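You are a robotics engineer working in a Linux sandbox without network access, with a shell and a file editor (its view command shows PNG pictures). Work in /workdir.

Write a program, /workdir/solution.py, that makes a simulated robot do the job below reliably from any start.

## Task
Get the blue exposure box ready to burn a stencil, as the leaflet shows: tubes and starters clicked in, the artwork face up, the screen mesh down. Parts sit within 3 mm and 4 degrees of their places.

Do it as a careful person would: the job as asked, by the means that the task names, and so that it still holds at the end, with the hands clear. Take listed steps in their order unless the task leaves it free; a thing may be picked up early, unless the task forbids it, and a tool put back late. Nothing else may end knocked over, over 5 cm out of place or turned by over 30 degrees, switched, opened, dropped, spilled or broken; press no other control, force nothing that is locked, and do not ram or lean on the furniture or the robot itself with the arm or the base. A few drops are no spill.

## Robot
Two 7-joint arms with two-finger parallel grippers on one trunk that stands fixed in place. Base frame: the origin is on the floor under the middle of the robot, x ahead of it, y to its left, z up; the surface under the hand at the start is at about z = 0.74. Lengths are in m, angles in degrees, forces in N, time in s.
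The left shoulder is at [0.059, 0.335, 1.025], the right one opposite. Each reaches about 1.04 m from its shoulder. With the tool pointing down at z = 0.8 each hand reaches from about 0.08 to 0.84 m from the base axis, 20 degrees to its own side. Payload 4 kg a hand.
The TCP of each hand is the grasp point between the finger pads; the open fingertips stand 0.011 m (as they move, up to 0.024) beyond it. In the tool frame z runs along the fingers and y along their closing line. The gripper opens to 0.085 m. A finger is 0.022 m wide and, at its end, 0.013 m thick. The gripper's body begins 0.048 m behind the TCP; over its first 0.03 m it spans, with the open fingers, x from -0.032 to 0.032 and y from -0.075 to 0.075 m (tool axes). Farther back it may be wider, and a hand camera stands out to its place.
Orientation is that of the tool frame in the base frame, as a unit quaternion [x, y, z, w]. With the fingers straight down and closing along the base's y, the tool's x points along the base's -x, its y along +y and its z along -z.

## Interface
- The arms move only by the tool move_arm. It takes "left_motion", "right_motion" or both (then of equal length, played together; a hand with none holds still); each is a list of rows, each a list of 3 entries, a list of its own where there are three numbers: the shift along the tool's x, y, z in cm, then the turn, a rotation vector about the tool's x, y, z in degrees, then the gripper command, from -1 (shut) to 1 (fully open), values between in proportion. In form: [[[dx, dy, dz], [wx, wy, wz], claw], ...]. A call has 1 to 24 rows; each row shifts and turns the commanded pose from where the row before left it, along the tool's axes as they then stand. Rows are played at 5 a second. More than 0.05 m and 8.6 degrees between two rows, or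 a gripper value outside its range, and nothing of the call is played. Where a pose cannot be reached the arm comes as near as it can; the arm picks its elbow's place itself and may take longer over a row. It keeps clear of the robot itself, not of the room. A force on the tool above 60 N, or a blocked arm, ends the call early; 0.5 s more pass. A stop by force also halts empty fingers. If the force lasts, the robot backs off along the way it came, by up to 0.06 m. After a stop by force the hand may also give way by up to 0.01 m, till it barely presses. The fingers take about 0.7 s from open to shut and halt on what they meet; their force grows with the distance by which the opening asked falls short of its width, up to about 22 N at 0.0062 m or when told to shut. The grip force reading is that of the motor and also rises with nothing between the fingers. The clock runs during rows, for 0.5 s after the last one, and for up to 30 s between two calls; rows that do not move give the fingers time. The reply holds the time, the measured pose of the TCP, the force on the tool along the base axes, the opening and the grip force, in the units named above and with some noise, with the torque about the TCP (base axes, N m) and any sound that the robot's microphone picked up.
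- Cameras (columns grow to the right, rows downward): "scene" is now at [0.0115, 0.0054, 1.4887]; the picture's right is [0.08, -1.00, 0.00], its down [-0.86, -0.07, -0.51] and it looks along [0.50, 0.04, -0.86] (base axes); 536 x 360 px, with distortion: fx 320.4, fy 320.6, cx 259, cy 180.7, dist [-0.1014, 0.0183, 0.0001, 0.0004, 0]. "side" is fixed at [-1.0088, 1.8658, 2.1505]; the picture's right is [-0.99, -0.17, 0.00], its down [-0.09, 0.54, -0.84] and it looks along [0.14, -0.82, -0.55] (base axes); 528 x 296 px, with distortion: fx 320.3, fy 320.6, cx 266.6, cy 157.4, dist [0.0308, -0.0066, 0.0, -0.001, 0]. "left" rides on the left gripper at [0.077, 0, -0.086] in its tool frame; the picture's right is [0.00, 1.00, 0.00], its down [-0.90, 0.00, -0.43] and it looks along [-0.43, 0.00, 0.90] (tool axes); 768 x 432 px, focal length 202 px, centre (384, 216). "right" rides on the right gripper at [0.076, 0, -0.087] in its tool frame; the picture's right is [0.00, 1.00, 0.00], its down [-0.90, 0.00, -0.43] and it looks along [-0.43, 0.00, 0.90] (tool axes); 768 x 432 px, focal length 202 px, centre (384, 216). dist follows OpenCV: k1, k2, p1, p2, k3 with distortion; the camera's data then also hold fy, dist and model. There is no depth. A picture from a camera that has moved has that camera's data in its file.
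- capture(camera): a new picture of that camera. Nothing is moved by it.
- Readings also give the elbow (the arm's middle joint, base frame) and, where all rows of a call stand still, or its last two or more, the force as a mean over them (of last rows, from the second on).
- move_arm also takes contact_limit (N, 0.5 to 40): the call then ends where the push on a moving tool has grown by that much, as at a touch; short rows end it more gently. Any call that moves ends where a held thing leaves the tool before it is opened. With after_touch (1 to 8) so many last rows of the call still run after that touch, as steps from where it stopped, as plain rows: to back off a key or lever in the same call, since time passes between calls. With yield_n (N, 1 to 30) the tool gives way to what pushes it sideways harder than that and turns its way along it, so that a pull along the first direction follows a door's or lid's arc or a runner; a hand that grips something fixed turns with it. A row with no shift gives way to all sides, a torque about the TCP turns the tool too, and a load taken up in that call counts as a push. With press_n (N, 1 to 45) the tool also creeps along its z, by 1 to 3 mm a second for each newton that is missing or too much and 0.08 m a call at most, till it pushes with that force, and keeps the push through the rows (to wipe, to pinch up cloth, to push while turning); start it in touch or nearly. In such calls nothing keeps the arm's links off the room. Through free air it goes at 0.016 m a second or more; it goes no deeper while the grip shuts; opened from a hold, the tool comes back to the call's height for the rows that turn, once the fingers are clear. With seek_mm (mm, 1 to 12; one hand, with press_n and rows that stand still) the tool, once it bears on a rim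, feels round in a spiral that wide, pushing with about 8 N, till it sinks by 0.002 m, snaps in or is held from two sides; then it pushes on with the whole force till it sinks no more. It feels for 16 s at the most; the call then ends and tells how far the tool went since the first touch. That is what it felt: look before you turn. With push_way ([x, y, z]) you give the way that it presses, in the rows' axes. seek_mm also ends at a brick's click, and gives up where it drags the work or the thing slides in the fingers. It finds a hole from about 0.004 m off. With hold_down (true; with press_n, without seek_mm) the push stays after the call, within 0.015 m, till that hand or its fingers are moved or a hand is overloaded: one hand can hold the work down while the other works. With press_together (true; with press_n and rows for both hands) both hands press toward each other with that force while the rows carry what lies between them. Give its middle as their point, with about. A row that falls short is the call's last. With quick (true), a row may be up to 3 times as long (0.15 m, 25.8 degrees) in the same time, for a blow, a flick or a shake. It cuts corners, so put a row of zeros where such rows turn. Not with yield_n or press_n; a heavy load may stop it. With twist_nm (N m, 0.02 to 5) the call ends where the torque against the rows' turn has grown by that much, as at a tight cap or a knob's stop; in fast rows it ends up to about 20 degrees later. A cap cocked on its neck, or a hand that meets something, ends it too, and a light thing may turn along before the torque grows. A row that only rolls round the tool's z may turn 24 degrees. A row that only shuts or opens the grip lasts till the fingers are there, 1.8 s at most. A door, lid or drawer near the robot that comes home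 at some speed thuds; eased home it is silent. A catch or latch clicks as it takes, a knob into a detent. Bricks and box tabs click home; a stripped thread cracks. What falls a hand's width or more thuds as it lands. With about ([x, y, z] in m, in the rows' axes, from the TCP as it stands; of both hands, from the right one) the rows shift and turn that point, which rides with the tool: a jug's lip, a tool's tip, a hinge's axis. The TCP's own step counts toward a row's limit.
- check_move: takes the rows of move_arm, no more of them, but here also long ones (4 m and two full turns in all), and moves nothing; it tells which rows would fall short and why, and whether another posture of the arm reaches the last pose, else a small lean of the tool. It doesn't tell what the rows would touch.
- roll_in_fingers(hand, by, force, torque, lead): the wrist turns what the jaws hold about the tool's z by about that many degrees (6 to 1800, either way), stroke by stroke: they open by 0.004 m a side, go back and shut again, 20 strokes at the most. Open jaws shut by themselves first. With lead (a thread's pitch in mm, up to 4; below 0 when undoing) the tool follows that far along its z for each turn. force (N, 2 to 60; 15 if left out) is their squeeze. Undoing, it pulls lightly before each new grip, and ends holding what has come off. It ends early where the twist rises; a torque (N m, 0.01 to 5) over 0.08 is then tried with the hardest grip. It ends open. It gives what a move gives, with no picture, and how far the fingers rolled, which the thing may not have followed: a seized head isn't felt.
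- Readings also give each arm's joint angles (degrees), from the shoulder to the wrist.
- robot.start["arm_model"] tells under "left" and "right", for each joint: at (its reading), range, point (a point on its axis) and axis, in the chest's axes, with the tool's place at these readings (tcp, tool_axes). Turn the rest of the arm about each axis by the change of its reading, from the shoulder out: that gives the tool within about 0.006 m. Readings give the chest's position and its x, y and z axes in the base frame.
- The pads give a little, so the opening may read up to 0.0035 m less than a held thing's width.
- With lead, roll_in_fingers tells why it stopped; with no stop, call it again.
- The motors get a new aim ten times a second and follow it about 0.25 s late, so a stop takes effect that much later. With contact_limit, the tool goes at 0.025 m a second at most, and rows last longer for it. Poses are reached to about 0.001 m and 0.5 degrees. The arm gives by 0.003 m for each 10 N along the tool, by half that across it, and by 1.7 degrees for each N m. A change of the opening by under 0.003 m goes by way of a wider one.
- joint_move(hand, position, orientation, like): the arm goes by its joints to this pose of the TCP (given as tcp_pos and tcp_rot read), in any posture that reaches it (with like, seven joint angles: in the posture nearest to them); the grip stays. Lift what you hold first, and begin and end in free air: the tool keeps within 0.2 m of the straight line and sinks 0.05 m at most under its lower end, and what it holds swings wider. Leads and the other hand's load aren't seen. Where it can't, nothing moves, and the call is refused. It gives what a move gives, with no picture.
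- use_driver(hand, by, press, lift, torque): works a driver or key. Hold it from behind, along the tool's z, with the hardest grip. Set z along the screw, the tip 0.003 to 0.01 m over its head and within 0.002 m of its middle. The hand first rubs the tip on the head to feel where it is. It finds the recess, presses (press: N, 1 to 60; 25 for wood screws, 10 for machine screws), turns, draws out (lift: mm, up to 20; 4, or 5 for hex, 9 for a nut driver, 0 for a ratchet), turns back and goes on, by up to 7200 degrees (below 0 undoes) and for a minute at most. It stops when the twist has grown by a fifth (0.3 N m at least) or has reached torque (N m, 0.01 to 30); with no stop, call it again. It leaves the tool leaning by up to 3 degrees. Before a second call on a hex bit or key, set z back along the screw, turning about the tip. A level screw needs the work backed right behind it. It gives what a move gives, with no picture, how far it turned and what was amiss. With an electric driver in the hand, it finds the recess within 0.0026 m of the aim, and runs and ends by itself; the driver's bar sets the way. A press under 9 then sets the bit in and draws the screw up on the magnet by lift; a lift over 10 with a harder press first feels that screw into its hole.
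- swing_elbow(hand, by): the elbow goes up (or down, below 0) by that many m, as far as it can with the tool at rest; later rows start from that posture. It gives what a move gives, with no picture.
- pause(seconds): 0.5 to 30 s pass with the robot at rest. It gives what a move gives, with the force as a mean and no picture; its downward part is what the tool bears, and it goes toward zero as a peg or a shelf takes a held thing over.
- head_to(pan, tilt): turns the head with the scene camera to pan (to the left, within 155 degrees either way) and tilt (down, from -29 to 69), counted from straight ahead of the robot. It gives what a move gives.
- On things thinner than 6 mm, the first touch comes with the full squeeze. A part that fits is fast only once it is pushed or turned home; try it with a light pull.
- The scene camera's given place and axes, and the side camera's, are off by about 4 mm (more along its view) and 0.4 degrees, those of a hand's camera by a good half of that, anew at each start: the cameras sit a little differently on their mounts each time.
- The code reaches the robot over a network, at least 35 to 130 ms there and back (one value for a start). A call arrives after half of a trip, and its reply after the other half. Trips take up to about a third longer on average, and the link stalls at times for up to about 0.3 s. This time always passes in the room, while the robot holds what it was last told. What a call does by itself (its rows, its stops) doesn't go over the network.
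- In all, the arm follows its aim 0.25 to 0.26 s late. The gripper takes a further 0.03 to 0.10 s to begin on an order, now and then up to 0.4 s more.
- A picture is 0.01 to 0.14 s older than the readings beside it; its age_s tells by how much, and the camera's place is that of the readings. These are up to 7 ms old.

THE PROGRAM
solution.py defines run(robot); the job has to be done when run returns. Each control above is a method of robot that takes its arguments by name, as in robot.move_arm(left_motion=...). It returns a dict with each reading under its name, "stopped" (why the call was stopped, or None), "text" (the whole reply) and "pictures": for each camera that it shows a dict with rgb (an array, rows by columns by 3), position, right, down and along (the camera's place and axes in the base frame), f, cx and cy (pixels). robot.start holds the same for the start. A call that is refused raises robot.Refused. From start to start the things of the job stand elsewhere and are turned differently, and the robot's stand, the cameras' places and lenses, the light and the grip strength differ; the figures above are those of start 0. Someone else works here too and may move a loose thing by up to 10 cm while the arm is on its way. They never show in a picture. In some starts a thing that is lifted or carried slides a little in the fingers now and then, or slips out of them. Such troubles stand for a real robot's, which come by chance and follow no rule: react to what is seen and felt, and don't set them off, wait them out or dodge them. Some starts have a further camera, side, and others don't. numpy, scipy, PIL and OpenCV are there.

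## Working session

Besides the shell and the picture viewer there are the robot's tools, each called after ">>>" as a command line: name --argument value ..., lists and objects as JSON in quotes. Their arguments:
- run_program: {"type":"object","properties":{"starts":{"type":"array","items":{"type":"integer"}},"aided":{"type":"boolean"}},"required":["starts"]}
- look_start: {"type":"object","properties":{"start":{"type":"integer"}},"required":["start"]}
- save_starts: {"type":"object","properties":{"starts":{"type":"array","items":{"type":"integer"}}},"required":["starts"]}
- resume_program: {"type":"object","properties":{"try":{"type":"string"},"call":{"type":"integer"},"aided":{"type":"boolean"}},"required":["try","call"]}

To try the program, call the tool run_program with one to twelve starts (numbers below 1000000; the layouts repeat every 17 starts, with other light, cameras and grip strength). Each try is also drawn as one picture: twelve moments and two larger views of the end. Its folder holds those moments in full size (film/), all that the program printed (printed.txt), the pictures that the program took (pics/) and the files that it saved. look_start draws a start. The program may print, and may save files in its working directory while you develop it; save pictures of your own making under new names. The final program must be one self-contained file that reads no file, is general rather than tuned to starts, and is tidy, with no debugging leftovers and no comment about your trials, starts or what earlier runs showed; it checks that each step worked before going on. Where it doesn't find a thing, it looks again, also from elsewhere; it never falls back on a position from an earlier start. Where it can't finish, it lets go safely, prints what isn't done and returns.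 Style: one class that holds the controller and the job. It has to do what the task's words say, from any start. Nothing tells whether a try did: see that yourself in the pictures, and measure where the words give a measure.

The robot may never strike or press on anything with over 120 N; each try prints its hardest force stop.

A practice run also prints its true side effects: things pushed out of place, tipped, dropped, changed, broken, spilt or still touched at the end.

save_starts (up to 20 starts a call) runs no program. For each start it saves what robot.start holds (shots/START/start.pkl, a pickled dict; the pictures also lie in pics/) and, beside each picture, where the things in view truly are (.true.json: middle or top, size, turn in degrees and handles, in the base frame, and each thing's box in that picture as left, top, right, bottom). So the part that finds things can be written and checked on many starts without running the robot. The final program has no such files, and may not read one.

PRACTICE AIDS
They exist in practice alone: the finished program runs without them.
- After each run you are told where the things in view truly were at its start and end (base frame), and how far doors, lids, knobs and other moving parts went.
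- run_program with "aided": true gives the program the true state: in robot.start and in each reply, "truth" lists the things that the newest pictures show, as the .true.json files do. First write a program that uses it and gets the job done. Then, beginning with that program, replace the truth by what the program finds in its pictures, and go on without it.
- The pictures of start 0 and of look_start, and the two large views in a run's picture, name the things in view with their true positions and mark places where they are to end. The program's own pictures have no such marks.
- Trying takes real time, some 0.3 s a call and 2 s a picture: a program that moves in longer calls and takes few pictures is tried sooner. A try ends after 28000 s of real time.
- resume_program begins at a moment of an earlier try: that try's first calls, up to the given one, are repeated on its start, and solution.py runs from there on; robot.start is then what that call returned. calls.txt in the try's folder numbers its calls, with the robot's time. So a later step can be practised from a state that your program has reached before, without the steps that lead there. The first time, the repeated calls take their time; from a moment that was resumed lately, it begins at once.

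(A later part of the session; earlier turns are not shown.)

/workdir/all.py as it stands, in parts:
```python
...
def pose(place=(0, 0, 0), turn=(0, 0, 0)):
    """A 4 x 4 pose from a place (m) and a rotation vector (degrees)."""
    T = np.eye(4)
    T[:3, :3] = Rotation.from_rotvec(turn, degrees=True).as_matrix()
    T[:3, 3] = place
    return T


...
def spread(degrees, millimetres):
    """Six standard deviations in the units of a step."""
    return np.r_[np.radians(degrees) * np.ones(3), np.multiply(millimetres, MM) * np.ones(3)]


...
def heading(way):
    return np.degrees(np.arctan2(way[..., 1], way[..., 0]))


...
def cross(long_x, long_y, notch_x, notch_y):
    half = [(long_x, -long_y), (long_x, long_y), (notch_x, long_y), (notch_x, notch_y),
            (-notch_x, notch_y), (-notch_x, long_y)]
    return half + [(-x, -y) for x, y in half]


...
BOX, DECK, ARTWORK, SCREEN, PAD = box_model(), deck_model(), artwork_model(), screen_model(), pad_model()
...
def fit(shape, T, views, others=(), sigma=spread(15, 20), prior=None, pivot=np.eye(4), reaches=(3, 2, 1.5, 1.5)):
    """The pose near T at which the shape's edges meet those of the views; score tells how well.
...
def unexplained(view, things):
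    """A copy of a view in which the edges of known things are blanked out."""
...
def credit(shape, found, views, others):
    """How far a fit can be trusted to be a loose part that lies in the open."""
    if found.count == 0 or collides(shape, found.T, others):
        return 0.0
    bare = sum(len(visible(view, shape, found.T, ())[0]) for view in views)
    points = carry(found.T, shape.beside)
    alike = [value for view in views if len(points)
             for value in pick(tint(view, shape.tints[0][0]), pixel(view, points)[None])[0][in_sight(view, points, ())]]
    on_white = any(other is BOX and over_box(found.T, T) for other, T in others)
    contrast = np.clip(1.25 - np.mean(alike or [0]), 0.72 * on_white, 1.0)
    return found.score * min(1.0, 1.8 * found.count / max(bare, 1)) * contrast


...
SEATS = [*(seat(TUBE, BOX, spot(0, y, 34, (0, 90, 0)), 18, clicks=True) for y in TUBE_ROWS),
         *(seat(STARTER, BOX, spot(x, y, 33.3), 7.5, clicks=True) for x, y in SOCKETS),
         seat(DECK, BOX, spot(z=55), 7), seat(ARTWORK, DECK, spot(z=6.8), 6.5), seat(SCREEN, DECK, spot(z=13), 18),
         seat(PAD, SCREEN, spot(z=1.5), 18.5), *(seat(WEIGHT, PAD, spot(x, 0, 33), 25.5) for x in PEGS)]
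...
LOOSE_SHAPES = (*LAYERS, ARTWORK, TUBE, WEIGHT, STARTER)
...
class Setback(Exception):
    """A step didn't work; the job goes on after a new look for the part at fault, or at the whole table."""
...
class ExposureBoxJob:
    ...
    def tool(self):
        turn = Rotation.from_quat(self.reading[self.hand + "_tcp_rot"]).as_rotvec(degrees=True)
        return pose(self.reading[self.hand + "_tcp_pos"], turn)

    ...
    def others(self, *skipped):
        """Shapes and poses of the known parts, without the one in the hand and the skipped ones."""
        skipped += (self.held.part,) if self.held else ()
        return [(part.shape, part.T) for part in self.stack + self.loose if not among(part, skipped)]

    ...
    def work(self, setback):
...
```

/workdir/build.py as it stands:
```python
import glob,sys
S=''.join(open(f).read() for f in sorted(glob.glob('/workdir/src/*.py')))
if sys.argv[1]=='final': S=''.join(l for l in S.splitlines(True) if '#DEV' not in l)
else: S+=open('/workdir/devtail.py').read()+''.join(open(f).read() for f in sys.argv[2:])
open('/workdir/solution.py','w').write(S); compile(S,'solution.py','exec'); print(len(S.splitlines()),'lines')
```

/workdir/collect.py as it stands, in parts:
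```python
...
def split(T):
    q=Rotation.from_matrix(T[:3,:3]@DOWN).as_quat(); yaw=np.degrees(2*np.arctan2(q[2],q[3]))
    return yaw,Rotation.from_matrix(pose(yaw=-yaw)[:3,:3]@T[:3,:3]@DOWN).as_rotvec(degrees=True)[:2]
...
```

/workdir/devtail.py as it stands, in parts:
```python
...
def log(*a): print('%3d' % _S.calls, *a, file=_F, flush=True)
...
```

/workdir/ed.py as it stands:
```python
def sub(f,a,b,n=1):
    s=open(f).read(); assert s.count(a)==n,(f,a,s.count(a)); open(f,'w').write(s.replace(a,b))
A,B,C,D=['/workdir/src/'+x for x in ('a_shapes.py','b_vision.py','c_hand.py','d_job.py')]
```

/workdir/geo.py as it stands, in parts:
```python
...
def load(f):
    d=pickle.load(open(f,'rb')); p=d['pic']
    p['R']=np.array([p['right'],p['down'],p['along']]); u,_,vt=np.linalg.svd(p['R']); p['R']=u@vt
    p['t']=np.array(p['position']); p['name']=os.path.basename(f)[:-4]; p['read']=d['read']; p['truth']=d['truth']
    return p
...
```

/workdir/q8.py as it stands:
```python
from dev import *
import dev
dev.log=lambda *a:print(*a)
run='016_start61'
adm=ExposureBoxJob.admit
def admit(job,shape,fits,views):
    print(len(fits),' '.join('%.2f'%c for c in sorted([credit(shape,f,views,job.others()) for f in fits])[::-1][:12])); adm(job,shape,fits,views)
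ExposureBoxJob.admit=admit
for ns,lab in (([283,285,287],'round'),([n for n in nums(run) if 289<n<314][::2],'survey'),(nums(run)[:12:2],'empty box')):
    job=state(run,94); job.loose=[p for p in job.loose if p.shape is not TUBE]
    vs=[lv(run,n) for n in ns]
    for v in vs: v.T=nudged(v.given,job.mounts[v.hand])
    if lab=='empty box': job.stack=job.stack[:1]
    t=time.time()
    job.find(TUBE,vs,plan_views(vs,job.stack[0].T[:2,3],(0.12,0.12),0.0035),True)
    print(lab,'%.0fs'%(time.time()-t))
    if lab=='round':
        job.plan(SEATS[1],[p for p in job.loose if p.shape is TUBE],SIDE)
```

```bash
cd /workdir && python - <<'E'
import re
s=open('q8.py').read()
s=s.replace("    print(len(fits),' '.join('%.2f'%c for c in sorted([credit(shape,f,views,job.others()) for f in fits])[::-1][:12])); adm(job,shape,fits,views)",
"""    U=[unexplained(v,job.others()) for v in views]
    for f in sorted(fits,key=lambda f:-credit(shape,f,views,job.others()))[:7]:
        g=fit(shape,f.T,U,job.others(),spread(0.1,0.1),reaches=(1.5,))
        print('  %.2f %.2f'%(credit(shape,f,views,job.others()),f.score),(f.T[:3,3]*1000).round(),round(heading(f.T[:3,2])),f.T[2,2].round(2),'| %.2f %d/%d'%(g.score,g.count,f.count))
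    adm(job,shape,fits,views)""")
open('q8.py','w').write(s)
E
python q8.py
```

```text
  0.45 0.62 [520.  40. 764.] 92 -0.0 | 0.67 305/418
  0.37 0.51 [520.  41. 772.] 93 0.17 | 0.54 323/402
  0.36 0.51 [520.  41. 772.] 93 0.17 | 0.54 322/400
  0.36 0.49 [519.  39. 776.] 91 -0.14 | 0.51 312/443
  0.29 0.40 [519.  42. 779.] 91 -0.29 | 0.43 321/457
  0.29 0.40 [519.  40. 782.] 92 0.01 | 0.45 334/431
  0.27 0.37 [519.  40. 783.] 92 0.12 | 0.39 338/405
found tube 0.45 [0.52 0.04 0.76] up -0.00 
round 39s
plan tube left 3.7 [-0.02  0.    0.  ] gc 0.0 tilt 3 roll -55
  0.41 0.56 [520.  39. 764.] 92 -0.01 | 0.65 239/325
  0.40 0.56 [520.  39. 764.] 92 -0.01 | 0.65 237/326
  0.36 0.50 [520.  40. 771.] 92 -0.15 | 0.57 243/325
  0.35 0.48 [521.  35. 787.] 91 0.44 | 0.55 257/352
  0.33 0.45 [520.  40. 775.] 92 -0.19 | 0.53 232/327
  0.31 0.43 [520.  41. 779.] 92 -0.26 | 0.53 229/328
  0.28 0.39 [520.  48. 800.] 92 -0.08 | 0.50 173/289
found tube 0.41 [0.52 0.04 0.76] up -0.01 
survey 47s
  0.34 0.34 [ 545. -141.  825.] 0 0.16 | 0.34 250/250
  0.29 0.29 [ 547. -141.  825.] 0 0.16 | 0.28 251/250
  0.29 0.29 [ 547. -141.  825.] 0 0.16 | 0.28 251/251
  0.26 0.32 [438.  88. 787.] 58 -0.25 | 0.03 93/303
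  0.23 0.27 [427.  99. 782.] 42 0.38 | 0.17 127/328
  0.21 0.21 [417. -15. 775.] 123 0.43 | 0.14 169/325
  0.21 0.21 [417. -15. 773.] 122 0.41 | 0.16 175/306
empty box 41s
```

```bash
cd /workdir && python - <<'E'
from ed import *
sub(B,"0.72 * on_white","0.85 * on_white")
E
cat > mkres.py <<'E'
# mkres.py RUN:CALL[:STATE[:seats[:code]]] ... -> res.py (DEVMAIN that restores the job's state by the clock)
import sys,pickle,base64,zlib,glob,re
T={}
for a in sys.argv[1:]:
    p=a.split(':',4)+['']*3; run,call=p[0],int(p[1]); st=int(p[2] or call)
    S=pickle.load(open(f'runs/{run}/s%03d.pk'%st,'rb'))
    clock=float(open(f'runs/{run}/calls.txt').read().splitlines()[call-1].split()[1])
    vs=[f for f in sorted(glob.glob(f'runs/{run}/v*.pk')) if int(f[-6:-3])<=call]
    S['hand']=pickle.load(open(vs[-1],'rb'))['hand']; S['seats']=int(p[3] or 99); S['code']=p[4]; S['call']=call
    T[clock]=S
open('res.py','w').write('''
import base64, zlib
_T = pickle.loads(zlib.decompress(base64.b64decode(%r)))
def DEVMAIN(job):
    S = _T[min(_T, key=lambda c: abs(c - job.robot.start['clock']))]; SH = {s.name: s for s in (BOX, *LOOSE_SHAPES)}
    _S.calls = S['call']
    job.hand, job.mounts, job.clutter = S['hand'], S['mounts'], S['clutter']
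    job.stack, job.loose = ([SimpleNamespace(shape=SH[a], T=T) for a, T in S[k]] for k in ('stack', 'loose'))
    job.reading = job.robot.pause(seconds=0.5)
    del SEATS[len(job.stack) - 1 + S['seats']:]
    job.work(eval(S['code']) if S['code'] else None)
'''%base64.b64encode(zlib.compress(pickle.dumps(T))))
E
cat > extra.py <<'E'

def lost(job, name):
    part = [p for p in job.loose if p.shape.name == name][0]
    part.T = pose(job.tool()[:3, 3]) @ pose(-part.T[:3, 3]) @ part.T
    return Setback('lost', part)
E
python mkres.py 016_start59:100::1 016_start61:94::1 "016_start61:280:94:1:lost(job,'tube')" && python build.py dev res.py extra.py
```

```text
1576 lines
```

>>> resume_program --try "016_start59" --call 100 --aided true

```text
start 59: the program ran to its end; ended at 460 s after 103 calls; force stops 0; side effects: none; picture: runs/017_start59/film.png
truly, at the start (base frame, m): exposure box middle [0.573, 0.107, 0.771], turned -19.0 degrees; window deck middle [0.666, 0.497, 0.768], turned -20.0 degrees; artwork plate middle [0.423, 0.434, 0.761], turned -91.0 degrees; coated screen middle [0.667, -0.258, 0.768], turned 76.0 degrees; pressure pad middle [0.477, -0.17, 0.775], turned -90.0 degrees; ring weight middle [0.346, 0.343, 0.756], turned -111.0 degrees; ring weight middle [0.434, 0.612, 0.75], turned -25.0 degrees; lamp tube middle [0.373, -0.384, 0.748], turned 175.0 degrees; lamp tube middle [0.584, -0.057, 0.748], turned 179.0 degrees; lamp starter middle [0.557, -0.209, 0.766], turned -78.0 degrees; lamp starter middle [0.546, -0.337, 0.766], turned 109.0 degrees; lamp board middle [0.512, -0.21, 0.75], turned -90.0 degrees; deck board middle [0.523, 0.433, 0.749], turned -91.0 degrees; leaflet middle [0.858, 0.119, 0.873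], turned -96.0 degrees
truly, at the end (base frame, m): exposure box middle [0.573, 0.107, 0.771], turned -19.0 degrees; window deck middle [0.666, 0.497, 0.768], turned -20.0 degrees; artwork plate middle [0.423, 0.434, 0.761], turned -91.0 degrees; coated screen middle [0.667, -0.258, 0.768], turned 76.0 degrees; pressure pad middle [0.477, -0.17, 0.775], turned -90.0 degrees; ring weight middle [0.346, 0.343, 0.756], turned -111.0 degrees; ring weight middle [0.434, 0.612, 0.75], turned -25.0 degrees; lamp tube middle [0.588, 0.15, 0.774], turned 161.0 degrees; lamp tube middle [0.574, 0.111, 0.774], turned 161.0 degrees; lamp starter middle [0.557, -0.209, 0.766], turned -78.0 degrees; lamp starter middle [0.546, -0.337, 0.766], turned 109.0 degrees; deck board middle [0.523, 0.433, 0.749], turned -91.0 degrees; lamp board middle [0.512, -0.21, 0.75], turned -90.0 degrees; green t-shirt middle [0.548, 0.738, 0.766]
The box is ready.
```

>>> resume_program --try "016_start61" --call 94 --aided true

```text
start 61: the program ran to its end; ended at 716 s after 254 calls; force stops 0; side effects: none; picture: runs/018_start61/film.png
truly, at the start (base frame, m): exposure box middle [0.507, 0.025, 0.771], turned 146.0 degrees; window deck middle [0.57, 0.386, 0.771], turned -12.0 degrees; artwork plate middle [0.357, 0.358, 0.761], turned -92.0 degrees; coated screen middle [0.634, -0.312, 0.767], turned -151.0 degrees; pressure pad middle [0.427, -0.22, 0.775], turned -90.0 degrees; ring weight middle [0.456, 0.54, 0.75], turned 38.0 degrees; ring weight middle [0.318, 0.112, 0.75], turned -102.0 degrees; lamp tube middle [0.309, -0.22, 0.76], turned -90.0 degrees; lamp tube middle [0.599, -0.183, 0.756], turned 174.0 degrees; lamp starter middle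 [0.45, -0.339, 0.766], turned -66.0 degrees; lamp starter middle [0.39, -0.487, 0.758], turned 26.0 degrees; lamp board middle [0.462, -0.26, 0.75], turned -90.0 degrees; leaflet middle [0.809, 0.025, 0.873], turned -90.0 degrees; deck board middle [0.457, 0.354, 0.749], turned -92.0 degrees
truly, at the end (base frame, m): exposure box middle [0.507, 0.025, 0.771], turned 146.0 degrees; window deck middle [0.57, 0.386, 0.771], turned -12.0 degrees; artwork plate middle [0.357, 0.358, 0.761], turned -92.0 degrees; coated screen middle [0.635, -0.312, 0.766], turned -151.0 degrees; pressure pad middle [0.427, -0.22, 0.775], turned -90.0 degrees; ring weight middle [0.456, 0.54, 0.75], turned 38.0 degrees; ring weight middle [0.318, 0.112, 0.75], turned -102.0 degrees; lamp tube middle [0.481, -0.013, 0.774], turned 146.0 degrees; lamp tube middle [0.505, 0.022, 0.774], turned 146.0 degrees; lamp starter middle [0.45, -0.34, 0.766], turned -66.0 degrees; lamp starter middle [0.39, -0.487, 0.758], turned 26.0 degrees; deck board middle [0.457, 0.354, 0.749], turned -92.0 degrees; lamp board middle [0.462, -0.261, 0.75], turned -90.0 degrees; green t-shirt middle [0.498, 0.688, 0.766]
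The box is ready.
```

>>> resume_program --try "016_start61" --call 280 --aided true

```text
start 61: the program ran to its end; ended at 890 s after 110 calls; force stops 0; side effects: none; picture: runs/019_start61/film.png
truly, at the start (base frame, m): exposure box middle [0.507, 0.025, 0.771], turned 146.0 degrees; window deck middle [0.57, 0.386, 0.771], turned -12.0 degrees; artwork plate middle [0.357, 0.358, 0.761], turned -92.0 degrees; coated screen middle [0.634, -0.312, 0.767], turned -151.0 degrees; pressure pad middle [0.427, -0.22, 0.775], turned -90.0 degrees; ring weight middle [0.456, 0.54, 0.75], turned 38.0 degrees; ring weight middle [0.318, 0.112, 0.75], turned -102.0 degrees; lamp tube middle [0.309, -0.22, 0.76], turned -90.0 degrees; lamp tube middle [0.599, -0.183, 0.756], turned 174.0 degrees; lamp starter middle [0.45, -0.339, 0.766], turned -66.0 degrees; lamp starter middle [0.39, -0.487, 0.758], turned 26.0 degrees; lamp board middle [0.462, -0.26, 0.75], turned -90.0 degrees; leaflet middle [0.809, 0.025, 0.873], turned -90.0 degrees; deck board middle [0.457, 0.354, 0.749], turned -92.0 degrees
truly, at the end (base frame, m): exposure box middle [0.507, 0.025, 0.771], turned 146.0 degrees; window deck middle [0.57, 0.386, 0.771], turned -12.0 degrees; artwork plate middle [0.357, 0.358, 0.761], turned -92.0 degrees; coated screen middle [0.634, -0.312, 0.767], turned -151.0 degrees; pressure pad middle [0.426, -0.22, 0.775], turned -90.0 degrees; ring weight middle [0.456, 0.54, 0.75], turned 38.0 degrees; ring weight middle [0.318, 0.112, 0.75], turned -102.0 degrees; lamp tube middle [0.481, -0.012, 0.774], turned 146.0 degrees; lamp tube middle [0.444, -0.06, 0.748], turned 145.0 degrees; lamp starter middle [0.449,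 -0.339, 0.766], turned -66.0 degrees; lamp starter middle [0.39, -0.487, 0.758], turned 26.0 degrees; deck board middle [0.457, 0.354, 0.749], turned -92.0 degrees; green t-shirt middle [0.498, 0.688, 0.766]; lamp board middle [0.461, -0.26, 0.75], turned -90.0 degrees
Not done: tube (the right arm didn't get where it was sent).
```

```bash
cd /workdir && cat > lg.sh <<'E'
# lg.sh RUN [from] [to] : a log without the routine lines
awk -v a=${2:-0} -v b=${3:-9999} '$1>=a && $1<=b' runs/$1*/log.txt | grep -vE "confirm (box|deck|screen|pad) 0\.[6-9]|found (deck|screen|pad|artwork)" | sed 's/stopped in row \([0-9]*\).*now l[a-z]*/row \1/; s/stopped in row \([0-9]*\) (.*changed by.* F/row \1 F/; s/true-prior/tp/; s/contact_limit/cl/' | cut -c1-${W:-140}
E
sh lg.sh 017 | grep -v "confirm tube"; echo; sh lg.sh 019
```

```text
101 plan tube left 7.1 [-0.02  0.   -0.03] gc 3.9 tilt 13 roll 34
108 plan tube left 9.4 [-0.02  0.   -0.03] gc 3.9 tilt 15 roll 33
114     > {'cl': 4} row 8 F [-0.6, -0.6, 0.3]
114  at grip True [-0.0 0.2 0.2|-0.5 -0.8 -7.8]
115  ROOM [-0.17 -0.1   0.02] [-2.8, -0.2, 7.2] [-0.03 -0.99 -0.14]
119     > {'cl': 4} row 3 F [0.0, -0.7, 7.8]
119  drawn gap 0.0 [2.  8.  5.5]
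121 plan tube right 8.0 [-0.02  0.    0.03] gc 2.1 tilt 15 roll -31
128 plan tube right 10.1 [-0.02  0.    0.03] gc 3.9 tilt 15 roll -30
134     > {'cl': 4} row 8 F [-0.1, 1.2, 1.4]
134  at grip True [0.1 -0.2 0.0|-0.2 0.6 -8.4]
135  ROOM [-0.17  0.02  0.05] [-2.2, -0.7, 7.4] [-0.04 -0.98 -0.19]
139     > {'cl': 4} stopped in row 4 (right hand): the held thing left the tool; the commanded pose is now the measured one F [0.4, -1.0, 0.
139  drawn gap 0.0 [1.6 8.7 4.3]
141 plan tube left 22.5 [-0.02  0.    0.01] gc 3.2 tilt 24 roll -146
148 plan tube left 25.7 [-0.02  0.    0.02] gc 1.9 tilt 25 roll 35
155     > {'cl': 4} row 9 F [0.0, 0.0, 0.0]
155  at grip True [0.1 -0.2 -0.1|-0.4 0.3 -7.0]
156  ROOM [-0.17 -0.03  0.  ] [-2.3, 1.5, 8.2] [-0.04 -1.   -0.04]
160     > {'cl': 4} row 3 F [-1.2, 0.3, 3.7]
160  drawn gap 14.8 [0.  8.1 0.9]
161     > {'cl': 2} row 3 F [-0.8, 1.0, 1.6]
163 plan tube right 21.3 [-0.02  0.    0.04] gc 5.0 tilt 24 roll -33
166 joint_move [-16.  10.  13.  95.  -2.  75.  73.]
171 plan tube right 18.7 [-0.02  0.    0.04] gc 3.9 tilt 12 roll -30
177  at grip False [-0.3 0.2 -0.1|0.7 0.0 -2.0]
179  gap 16.0
182   held 0.52 [-0.0 -0.2 -0.4|2.3 0.2 0.7] | 0.60 0.84 MOVED [0.0 2.0 0.3|-0.3 -0.0 -2.7] 102 tp(2.1 0.2 -3.1) tilt 86
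184   held 0.65 [-0.0 -0.4 -0.1|-0.1 0.1 0.1] | 0.64 0.67  98 tp(1.3 0.4 1.1) tilt 86
187   held 0.84 [0.0 -0.1 -0.2|0.1 0.1 0.2] | 0.82 0.84  98 tp(1.7 0.2 0.9) tilt 86
191  hover [0.4 0.4 0.0|0.1 0.1 0.4] tilt 13 roll -63
192     > {'cl': 4} heard: snap / row 14 F [-1.5, 0.4, 1.1]
192  down True True h 0.2 [0.1 -0.1 0.0|0.0 -0.3 -0.2]
193   held 0.74 [-0.0 -0.3 -0.0|0.2 0.1 0.2] | 0.77 0.74  101 tp(1.4 -0.1 1.2) tilt 86
193  in seat 0.2 mm 0.3 deg h 0.0
200 CHECK tube 0.6 mm 0.1 deg [-0.   0.1 -0.6] [-0.   0.1] True
203 END real 499 s, sim 460.4

282     > {} heard: thud F [-0.4, 0.7, -0.2]
288 found tube 0.44 [ 0.44 -0.06  0.75] up 0.02 e(-0.1 0.2 -1.4)
288 SETBACK no tube was found that a hand can take to its seat
304 joint_move [-16.  10.  13.  94.  -2.  76.  73.]
316 stack box 0.75 e(-0.7 0.2 -0.7)
316 found tube 0.44 [ 0.44 -0.06  0.75] up 0.01 e(-0.1 0.4 -2.2)
316 SETBACK no tube was found that a hand can take to its seat
343 stack box 0.78 e(-0.7 0.4 -0.1)
343 found tube 0.48 [ 0.44 -0.06  0.75] up 0.00 e(-0.6 0.0 -1.2)
343 SETBACK no tube was found that a hand can take to its seat
370 stack box 0.72 e(-0.8 0.3 -0.8)
370 found tube 0.40 [ 0.44 -0.06  0.75] up -0.02 e(0.4 0.6 -0.6)
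370 plan tube right 139.7 [-0.02  0.    0.02] gc 0.8 tilt 19 roll 114
374  confirm tube 0.45 272 [1.6 0.2 -1.0|1.5 0.5 -0.7] e(0.3 -0.7 -1.8)
374 plan tube right 142.5 [-0.02  0.   -0.  ] gc 1.9 tilt 30 roll -74
377  confirm tube 0.46 410 [0.0 0.2 0.0|0.3 -0.2 0.3] e(0.1 -0.5 -2.2)
381     > {'cl': 4} row 4 F [-0.5, -2.0, 0.7]
381  at grip True [-0.1 0.0 0.1|0.3 0.6 -16.1]
382  ROOM [-0.   -0.01  0.05] [-1.9, -2.3, 3.1] [-0.55 -0.78 -0.28]
383 plan tube left 146.9 [-0.02  0.   -0.03] gc 5.0 tilt 31 roll 7
385     > {} the right upper arm leant on something, up to 115 N / stopped in row 13 (right hand): the arm was blocked (upper arm on somethi
385 SETBACK the right arm didn't get where it was sent
387     > {} the right upper arm leant on something, up to 109 N / stopped in row 5 (right hand): the arm was blocked (upper arm on somethin
387 SETBACK the right arm didn't get where it was sent
389     > {} the right upper arm leant on something, up to 49 N F [-0.8, 0.2, 0.0] J [107 -44  72 100  42  95  20]
390     > {'hand': 'right', 'position': [0.4015, -0.4136, 1.0539], 'orientation': [0.88, 0.474, -0.002, 0.01], 'like': [-7, 5, 0, 100, 0, 75
390 joint_move [105. -41.  73. 100.  40.  93.  23.]
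390 END real 745 s, sim 889.6
```

```bash
cd /workdir && sh lg.sh 018 | grep -vE "confirm tube|found (wei|sta)|held 0" | head -90
```

```text
 95 plan tube right 4.6 [-0.02  0.    0.03] gc 3.6 tilt 3 roll -23
 99 plan tube right 7.6 [-0.02  0.    0.03] gc 3.6 tilt 4 roll -23
105     > {'cl': 4} row 7 F [0.0, -0.5, 0.4]
105  at grip True [0.0 0.3 0.3|0.6 0.5 -8.0]
106  ROOM [-0.22 -0.13  0.05] [-1.3, -1.5, 7.1] [-0.11 -0.99 -0.06]
110     > {'cl': 4} stopped in row 4 (right hand): the held thing left the tool; the commanded pose is now the measured one F [-0.9, 1.2, 0.
110  drawn gap 0.0 [2.8 7.7 5.4]
112 plan tube right 10.3 [-0.02  0.   -0.02] gc 1.8 tilt 3 roll -21
116 plan tube right 13.3 [-0.02  0.   -0.02] gc 1.8 tilt 4 roll -20
122     > {'cl': 4} row 8 F [-0.6, -0.2, 1.2]
122  at grip True [-0.1 0.3 0.2|-0.2 -0.2 -7.8]
123  ROOM [-0.12 -0.13  0.02] [-3.3, -1.0, 7.4] [-0.11 -0.99 -0.07]
127     > {'cl': 4} stopped in row 4 (right hand): the held thing left the tool; the commanded pose is now the measured one F [-0.9, 0.9, 0.
127  drawn gap 0.0 [3.1 6.6 5.8]
129 plan tube left 15.2 [-0.02  0.    0.02] gc 1.9 tilt 24 roll 38
136 plan tube left 17.0 [-0.02  0.   -0.02] gc 2.1 tilt 29 roll 40
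142     > {'cl': 4} row 7 F [0.2, 0.3, -0.6]
142  at grip True [-0.0 0.3 0.1|-0.1 0.4 -9.1]
143  ROOM [ 0.22 -0.11 -0.1 ] [-3.1, 2.7, 9.6] [-0.09 -0.89  0.46]
147     > {'cl': 4} row 2 F [-0.8, 1.4, 0.6]
147  drawn gap 0.0 [1.8 0.  4. ]
149 plan tube right 16.4 [-0.02  0.    0.02] gc 1.9 tilt 24 roll -23
152 joint_move [-18.  10.  11.  95.  -2.  75.  73.]
157 plan tube right 18.0 [-0.02  0.    0.03] gc 3.9 tilt 20 roll -23
163     > {'cl': 4} row 10 F [-0.6, 0.9, 0.4]
163  at grip True [0.0 -0.2 -0.2|-0.7 1.3 -3.0]
164  ROOM [ 0.18 -0.03 -0.02] [-2.9, 0.5, 7.9] [-0.08 -0.97  0.25]
168     > {'cl': 4} row 3 F [-0.6, -0.1, -0.2]
168  drawn gap 16.1 [-0.8 -2.7  0. ]
169     > {'cl': 2} row 4 F [0.1, -0.5, 0.7]
171 SETBACK the tube couldn't be gripped
179 found tube 0.56 [ 0.6  -0.18  0.76] up 0.00 e(-1.5 0.0 -0.0)
179 plan tube left 17.7 [-0.02  0.    0.02] gc 1.9 tilt 24 roll 39
186 plan tube left 17.7 [-0.02  0.   -0.02] gc 0.8 tilt 12 roll -140
193     > {'cl': 4} row 8 F [-0.1, -0.5, 1.5]
193  at grip True [-0.1 0.4 0.2|-0.4 0.6 -6.3]
194  ROOM [0.18 0.08 0.06] [-2.2, 0.8, 8.0] [0.08 1.   0.02]
198     > {'cl': 4} stopped in row 3 (left hand): the held thing left the tool; the commanded pose is now the measured one F [-0.2, 0.4, 0.6
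198  drawn gap 0.0 [0.7 3.3 6.9]
200 plan tube right 20.5 [-0.02  0.    0.  ] gc 0.0 tilt 2 roll -21
203 joint_move [-18.  10.  10.  94.  -2.  76.  73.]
208 plan tube right 31.9 [-0.02  0.   -0.01] gc 3.2 tilt 25 roll -18
214     > {'cl': 4} row 9 F [0.8, -0.7, 0.1]
214  at grip True [-0.1 0.4 0.3|0.8 0.1 -3.8]
215  ROOM [-0.21 -0.09 -0.05] [-2.2, -0.6, 9.3] [-0.08 -0.99  0.13]
219     > {'cl': 4} row 2 F [-0.6, 1.5, 3.1]
219  drawn gap 15.0 [0.4 1.2 2.1]
220     > {'cl': 2} row 2 F [-1.0, -0.4, 0.8]
222 plan tube right 38.7 [-0.02  0.    0.03] gc 5.0 tilt 25 roll -23
226 plan tube right 43.0 [-0.02  0.    0.03] gc 5.0 tilt 24 roll -18
232     > {'cl': 4} row 10 F [0.3, -0.1, 0.1]
232  at grip True [0.0 -0.1 -0.2|-0.6 -1.3 -5.0]
233  ROOM [-0.13 -0.03  0.12] [-3.0, 0.0, 8.4] [-0.01 -1.    0.09]
237     > {'cl': 4} row 3 F [-0.6, 0.0, 6.9]
237  drawn gap 0.0 [2.8 0.9 8.2]
239 plan tube left 40.7 [-0.02  0.    0.03] gc 3.9 tilt 13 roll -138
240     > {} right hand out of reach, approached as far as the arm can: row 9 (row 9: joint 6 at its end (1 is at the shoul F [-0.1, 1.0, 0.
241 SETBACK the right arm didn't get where it was sent
268 stack box 0.75 e(-1.0 0.2 -0.9)
268 found tube 0.42 [ 0.6  -0.17  0.76] up 0.04 e(-1.7 -0.0 1.9)
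268 plan tube left 13.3 [-0.02  0.    0.  ] gc 0.4 tilt 11 roll 43
274 plan tube left 16.4 [-0.02  0.    0.  ] gc 0.4 tilt 12 roll 43
280     > {'cl': 4} row 9 F [-0.4, -0.6, 0.9]
280  at grip True [0.1 -0.1 -0.2|0.2 0.6 -6.1]
281  ROOM [-0.13 -0.08  0.04] [-2.6, 1.1, 6.7] [-0.01 -1.    0.03]
285     > {'cl': 4} row 3 F [0.0, 2.3, 3.9]
285  drawn gap 14.6 [0.5 6.  1. ]
286     > {'cl': 2} row 2 F [0.5, 0.2, 0.7]
288 plan tube right 19.6 [-0.02  0.    0.  ] gc 0.0 tilt 9 roll -18
295 plan tube right 23.2 [-0.02  0.   -0.03] gc 3.9 tilt 12 roll -17
301     > {'cl': 4} row 8 F [0.0, 2.0, 1.4]
301  at grip True [-0.0 -0.2 -0.1|1.7 -0.9 -7.5]
302  ROOM [-0.16 -0.11  0.06] [-2.7, 1.2, 7.0] [-0.01 -1.   -0.03]
306  drawn gap 16.1 [ 0.4 21.   0.4]
307     > {'cl': 2} row 4 F [-0.5, 0.5, -0.8]
309 plan tube left 16.3 [-0.02  0.    0.  ] gc 0.0 tilt 6 roll 41
316 plan tube left 18.5 [-0.02  0.   -0.01] gc 0.4 tilt 9 roll 40
322  at grip False [0.0 0.1 0.2|-0.4 -0.7 0.9]
324  gap 16.0
336  hover [-0.0 -0.1 -0.2|-0.7 -0.1 -0.2] tilt 0 roll 1
337     > {'cl': 4} heard: snap / row 14 F [0.0, 0.2, 0.3]
337  down True True h 0.5 [-0.0 -0.1 -0.2|0.2 -0.2 -0.5]
338  in seat 0.5 mm 0.4 deg h 0.4
345 CHECK tube 0.3 mm 0.8 deg [0.2 0.  0.2] [0.2 0. ] True
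348 END real 868 s, sim 716.4
```

```bash
cd /workdir && cat > sw.py <<'E'
import sys,glob,pickle,numpy as np
from scipy.spatial.transform import Rotation
np.set_printoptions(precision=2,suppress=True,linewidth=200)
def swivel(r,h):
    S=np.array([0.059,0.335*(1 if h=='left' else -1),1.025]); z=Rotation.from_quat(r[h+'_tcp_rot']).as_matrix()[:,2]
    W=np.array(r[h+'_tcp_pos'])-0.3095*z-S; n=np.cross([0,0,1],W); n/=np.linalg.norm(n)
    return (np.array(r[h+'_elbow'])-S)@n,np.hypot(*W[:2]),W[2]
if __name__=='__main__':
  for d in sorted(glob.glob(f'/workdir/runs/{sys.argv[1]}*')):
    out=[]
    for f in sorted(glob.glob(d+'/v*.pk')):
        D=pickle.load(open(f,'rb')); h=D['hand']; r=D['read']; s=swivel(r,h)
        out.append((int(f[-6:-3]),h[0],s,r[h+'_joint angles'],r[h+'_elbow'],r[h+'_tcp_pos']))
    if len(sys.argv)>2:
        for n,h,s,J,E,P in out:
            if int(sys.argv[2])<=n<=int(sys.argv[3]): print(n,h,np.array(s),np.round(J).astype(int),np.array(E),np.array(P))
    else:
        m=max(out,key=lambda o:abs(o[2][0])); print(d[-11:],'max side %.2f at %d%s'%(m[2][0],m[0],m[1]),np.round(m[3]).astype(int),'p90 %.2f'%np.percentile([abs(o[2][0]) for o in out],90),'minJ2 %d'%min(o[3][1] for o in out))
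E
python sw.py '01[5-9]'; python sw.py 019 355 390; python sw.py 018 215 245;  grep -E "^(38[3-9]|390)" runs/019*/log.txt | cut -c1-400
```

```text
015_start51 max side 0.16 at 175r [ 21  43  56 102 -42  58 -61] p90 0.09 minJ2 13
015_start52 max side -0.10 at 244l [ 49  45  32  91 -29  53  10] p90 0.09 minJ2 13
015_start53 max side 0.12 at 118l [  8  39 -43 101  30  53  70] p90 0.07 minJ2 13
015_start54 max side 0.09 at 413l [-11  51 -30  78  28  58  43] p90 0.07 minJ2 12
015_start55 max side 0.12 at 123r [ 14  51  43  80 -37  64 -55] p90 0.08 minJ2 13
015_start56 max side -0.10 at 40l [ 64  34  44  86 -25  70 -92] p90 0.06 minJ2 10
016_start57 max side 0.10 at 54r [ 22  33  37 110 -26  44 -52] p90 0.07 minJ2 13
016_start58 max side -0.14 at 459l [ 44  48  48  88 -39  62 -65] p90 0.06 minJ2 14
016_start59 max side -0.10 at 40l [ 47  44  43  68 -29  79 -93] p90 0.05 minJ2 13
016_start60 max side -0.12 at 246l [ 23  38  42 102 -31  52 -58] p90 0.07 minJ2 13
016_start61 max side 0.14 at 154r [ 46  49  62  69 -42  84 -85] p90 0.05 minJ2 5
016_start62 max side 0.10 at 324r [ 27  34  38 108 -28  47 -62] p90 0.08 minJ2 13
017_start59 max side -0.07 at 151l [ 62  49  24  88   3  30 -48] p90 0.06 minJ2 34
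018_start61 max side -0.08 at 175r [ -3  44 -32  66  22  76  99] p90 0.04 minJ2 13
019_start61 max side 0.16 at 377r [ 87  44  49 127 -62   7 -31] p90 0.05 minJ2 5
355 l [0.01 0.41 0.33] [29 14 -7 90  2 76 54] [0.15 0.28 1.44] [0.39 0.1  1.05]
357 l [0.01 0.44 0.33] [27 18 -6 84  2 78 57] [0.17 0.28 1.43] [0.43 0.1  1.05]
360 r [0.01 0.34 0.33] [ -8   5   8 100  -1  74 106] [ 0.1  -0.34  1.45] [ 0.39 -0.42  1.05]
362 r [0.01 0.38 0.33] [ -8  11   8  94  -1  76 106] [ 0.14 -0.35  1.44] [ 0.43 -0.42  1.05]
364 r [-0.    0.45  0.34] [15 19  1 83 -1 78 76] [ 0.19 -0.3   1.42] [ 0.49 -0.22  1.05]
366 r [0.   0.48 0.33] [14 24  1 75  0 81 77] [ 0.23 -0.29  1.41] [ 0.53 -0.22  1.05]
368 r [-0.01  0.46  0.33] [39 20 -6 81  2 78 45] [ 0.18 -0.24  1.42] [ 0.39 -0.02  1.05]
370 r [-0.02  0.49  0.33] [36 24 -6 75  2 81 48] [ 0.2  -0.23  1.41] [ 0.43 -0.02  1.05]
372 r [-0.05  0.43  0.11] [ 10  34 -17 107 -14  34 135] [ 0.29 -0.3   1.37] [ 0.46 -0.07  0.84]
374 r [-0.06  0.39  0.11] [  2  31 -21 115 -15  30 140] [ 0.28 -0.33  1.39] [ 0.43 -0.11  0.84]
377 r [0.16 0.35 0.05] [ 87  44  49 127 -62   7 -31] [ 0.08 -0.04  1.32] [ 0.42 -0.06  0.81]
224 r [0.01 0.67 0.11] [ 17  61   7  48  -7  97 -18] [ 0.41 -0.22  1.23] [ 0.57 -0.18  0.85]
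226 r [0.01 0.65 0.11] [ 14  58   7  53  -5  94 -14] [ 0.41 -0.25  1.25] [ 0.57 -0.23  0.85]
228 r [0.01 0.68 0.08] [ 16  65   6  44  -6  96 -14] [ 0.43 -0.23  1.2 ] [ 0.59 -0.18  0.82]
245 l [-0.    0.42  0.34] [-22  16   2  86  -1  77 114] [0.17 0.38 1.43] [0.45 0.5  1.05]
383 plan tube left 146.9 [-0.02  0.   -0.03] gc 5.0 tilt 31 roll 7
385     > {} the right upper arm leant on something, up to 115 N / stopped in row 13 (right hand): the arm was blocked (upper arm on something outside); the commanded pose is no F [-0.6, -0.4, 0.6] J [110 -43  70 101  40  93   3]
385 SETBACK the right arm didn't get where it was sent
387     > {} the right upper arm leant on something, up to 109 N / stopped in row 5 (right hand): the arm was blocked (upper arm on something outside); the commanded pose is now F [-0.2, -0.1, -0.6] J [108 -42  72 101  42  94  16]
387 SETBACK the right arm didn't get where it was sent
389     > {} the right upper arm leant on something, up to 49 N F [-0.8, 0.2, 0.0] J [107 -44  72 100  42  95  20]
390     > {'hand': 'right', 'position': [0.4015, -0.4136, 1.0539], 'orientation': [0.88, 0.474, -0.002, 0.01], 'like': [-7, 5, 0, 100, 0, 75, 70]} the right upper arm leant on something, up to 66 N / stopped (right hand): the arm was blocked (upper arm on something outside); the commanded pose is now the meas F [-0.5, -0.4, 0.3] J [105 -41  73 100  40  93  23]
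390 joint_move [105. -41.  73. 100.  40.  93.  23.]
390 END real 745 s, sim 889.6
```

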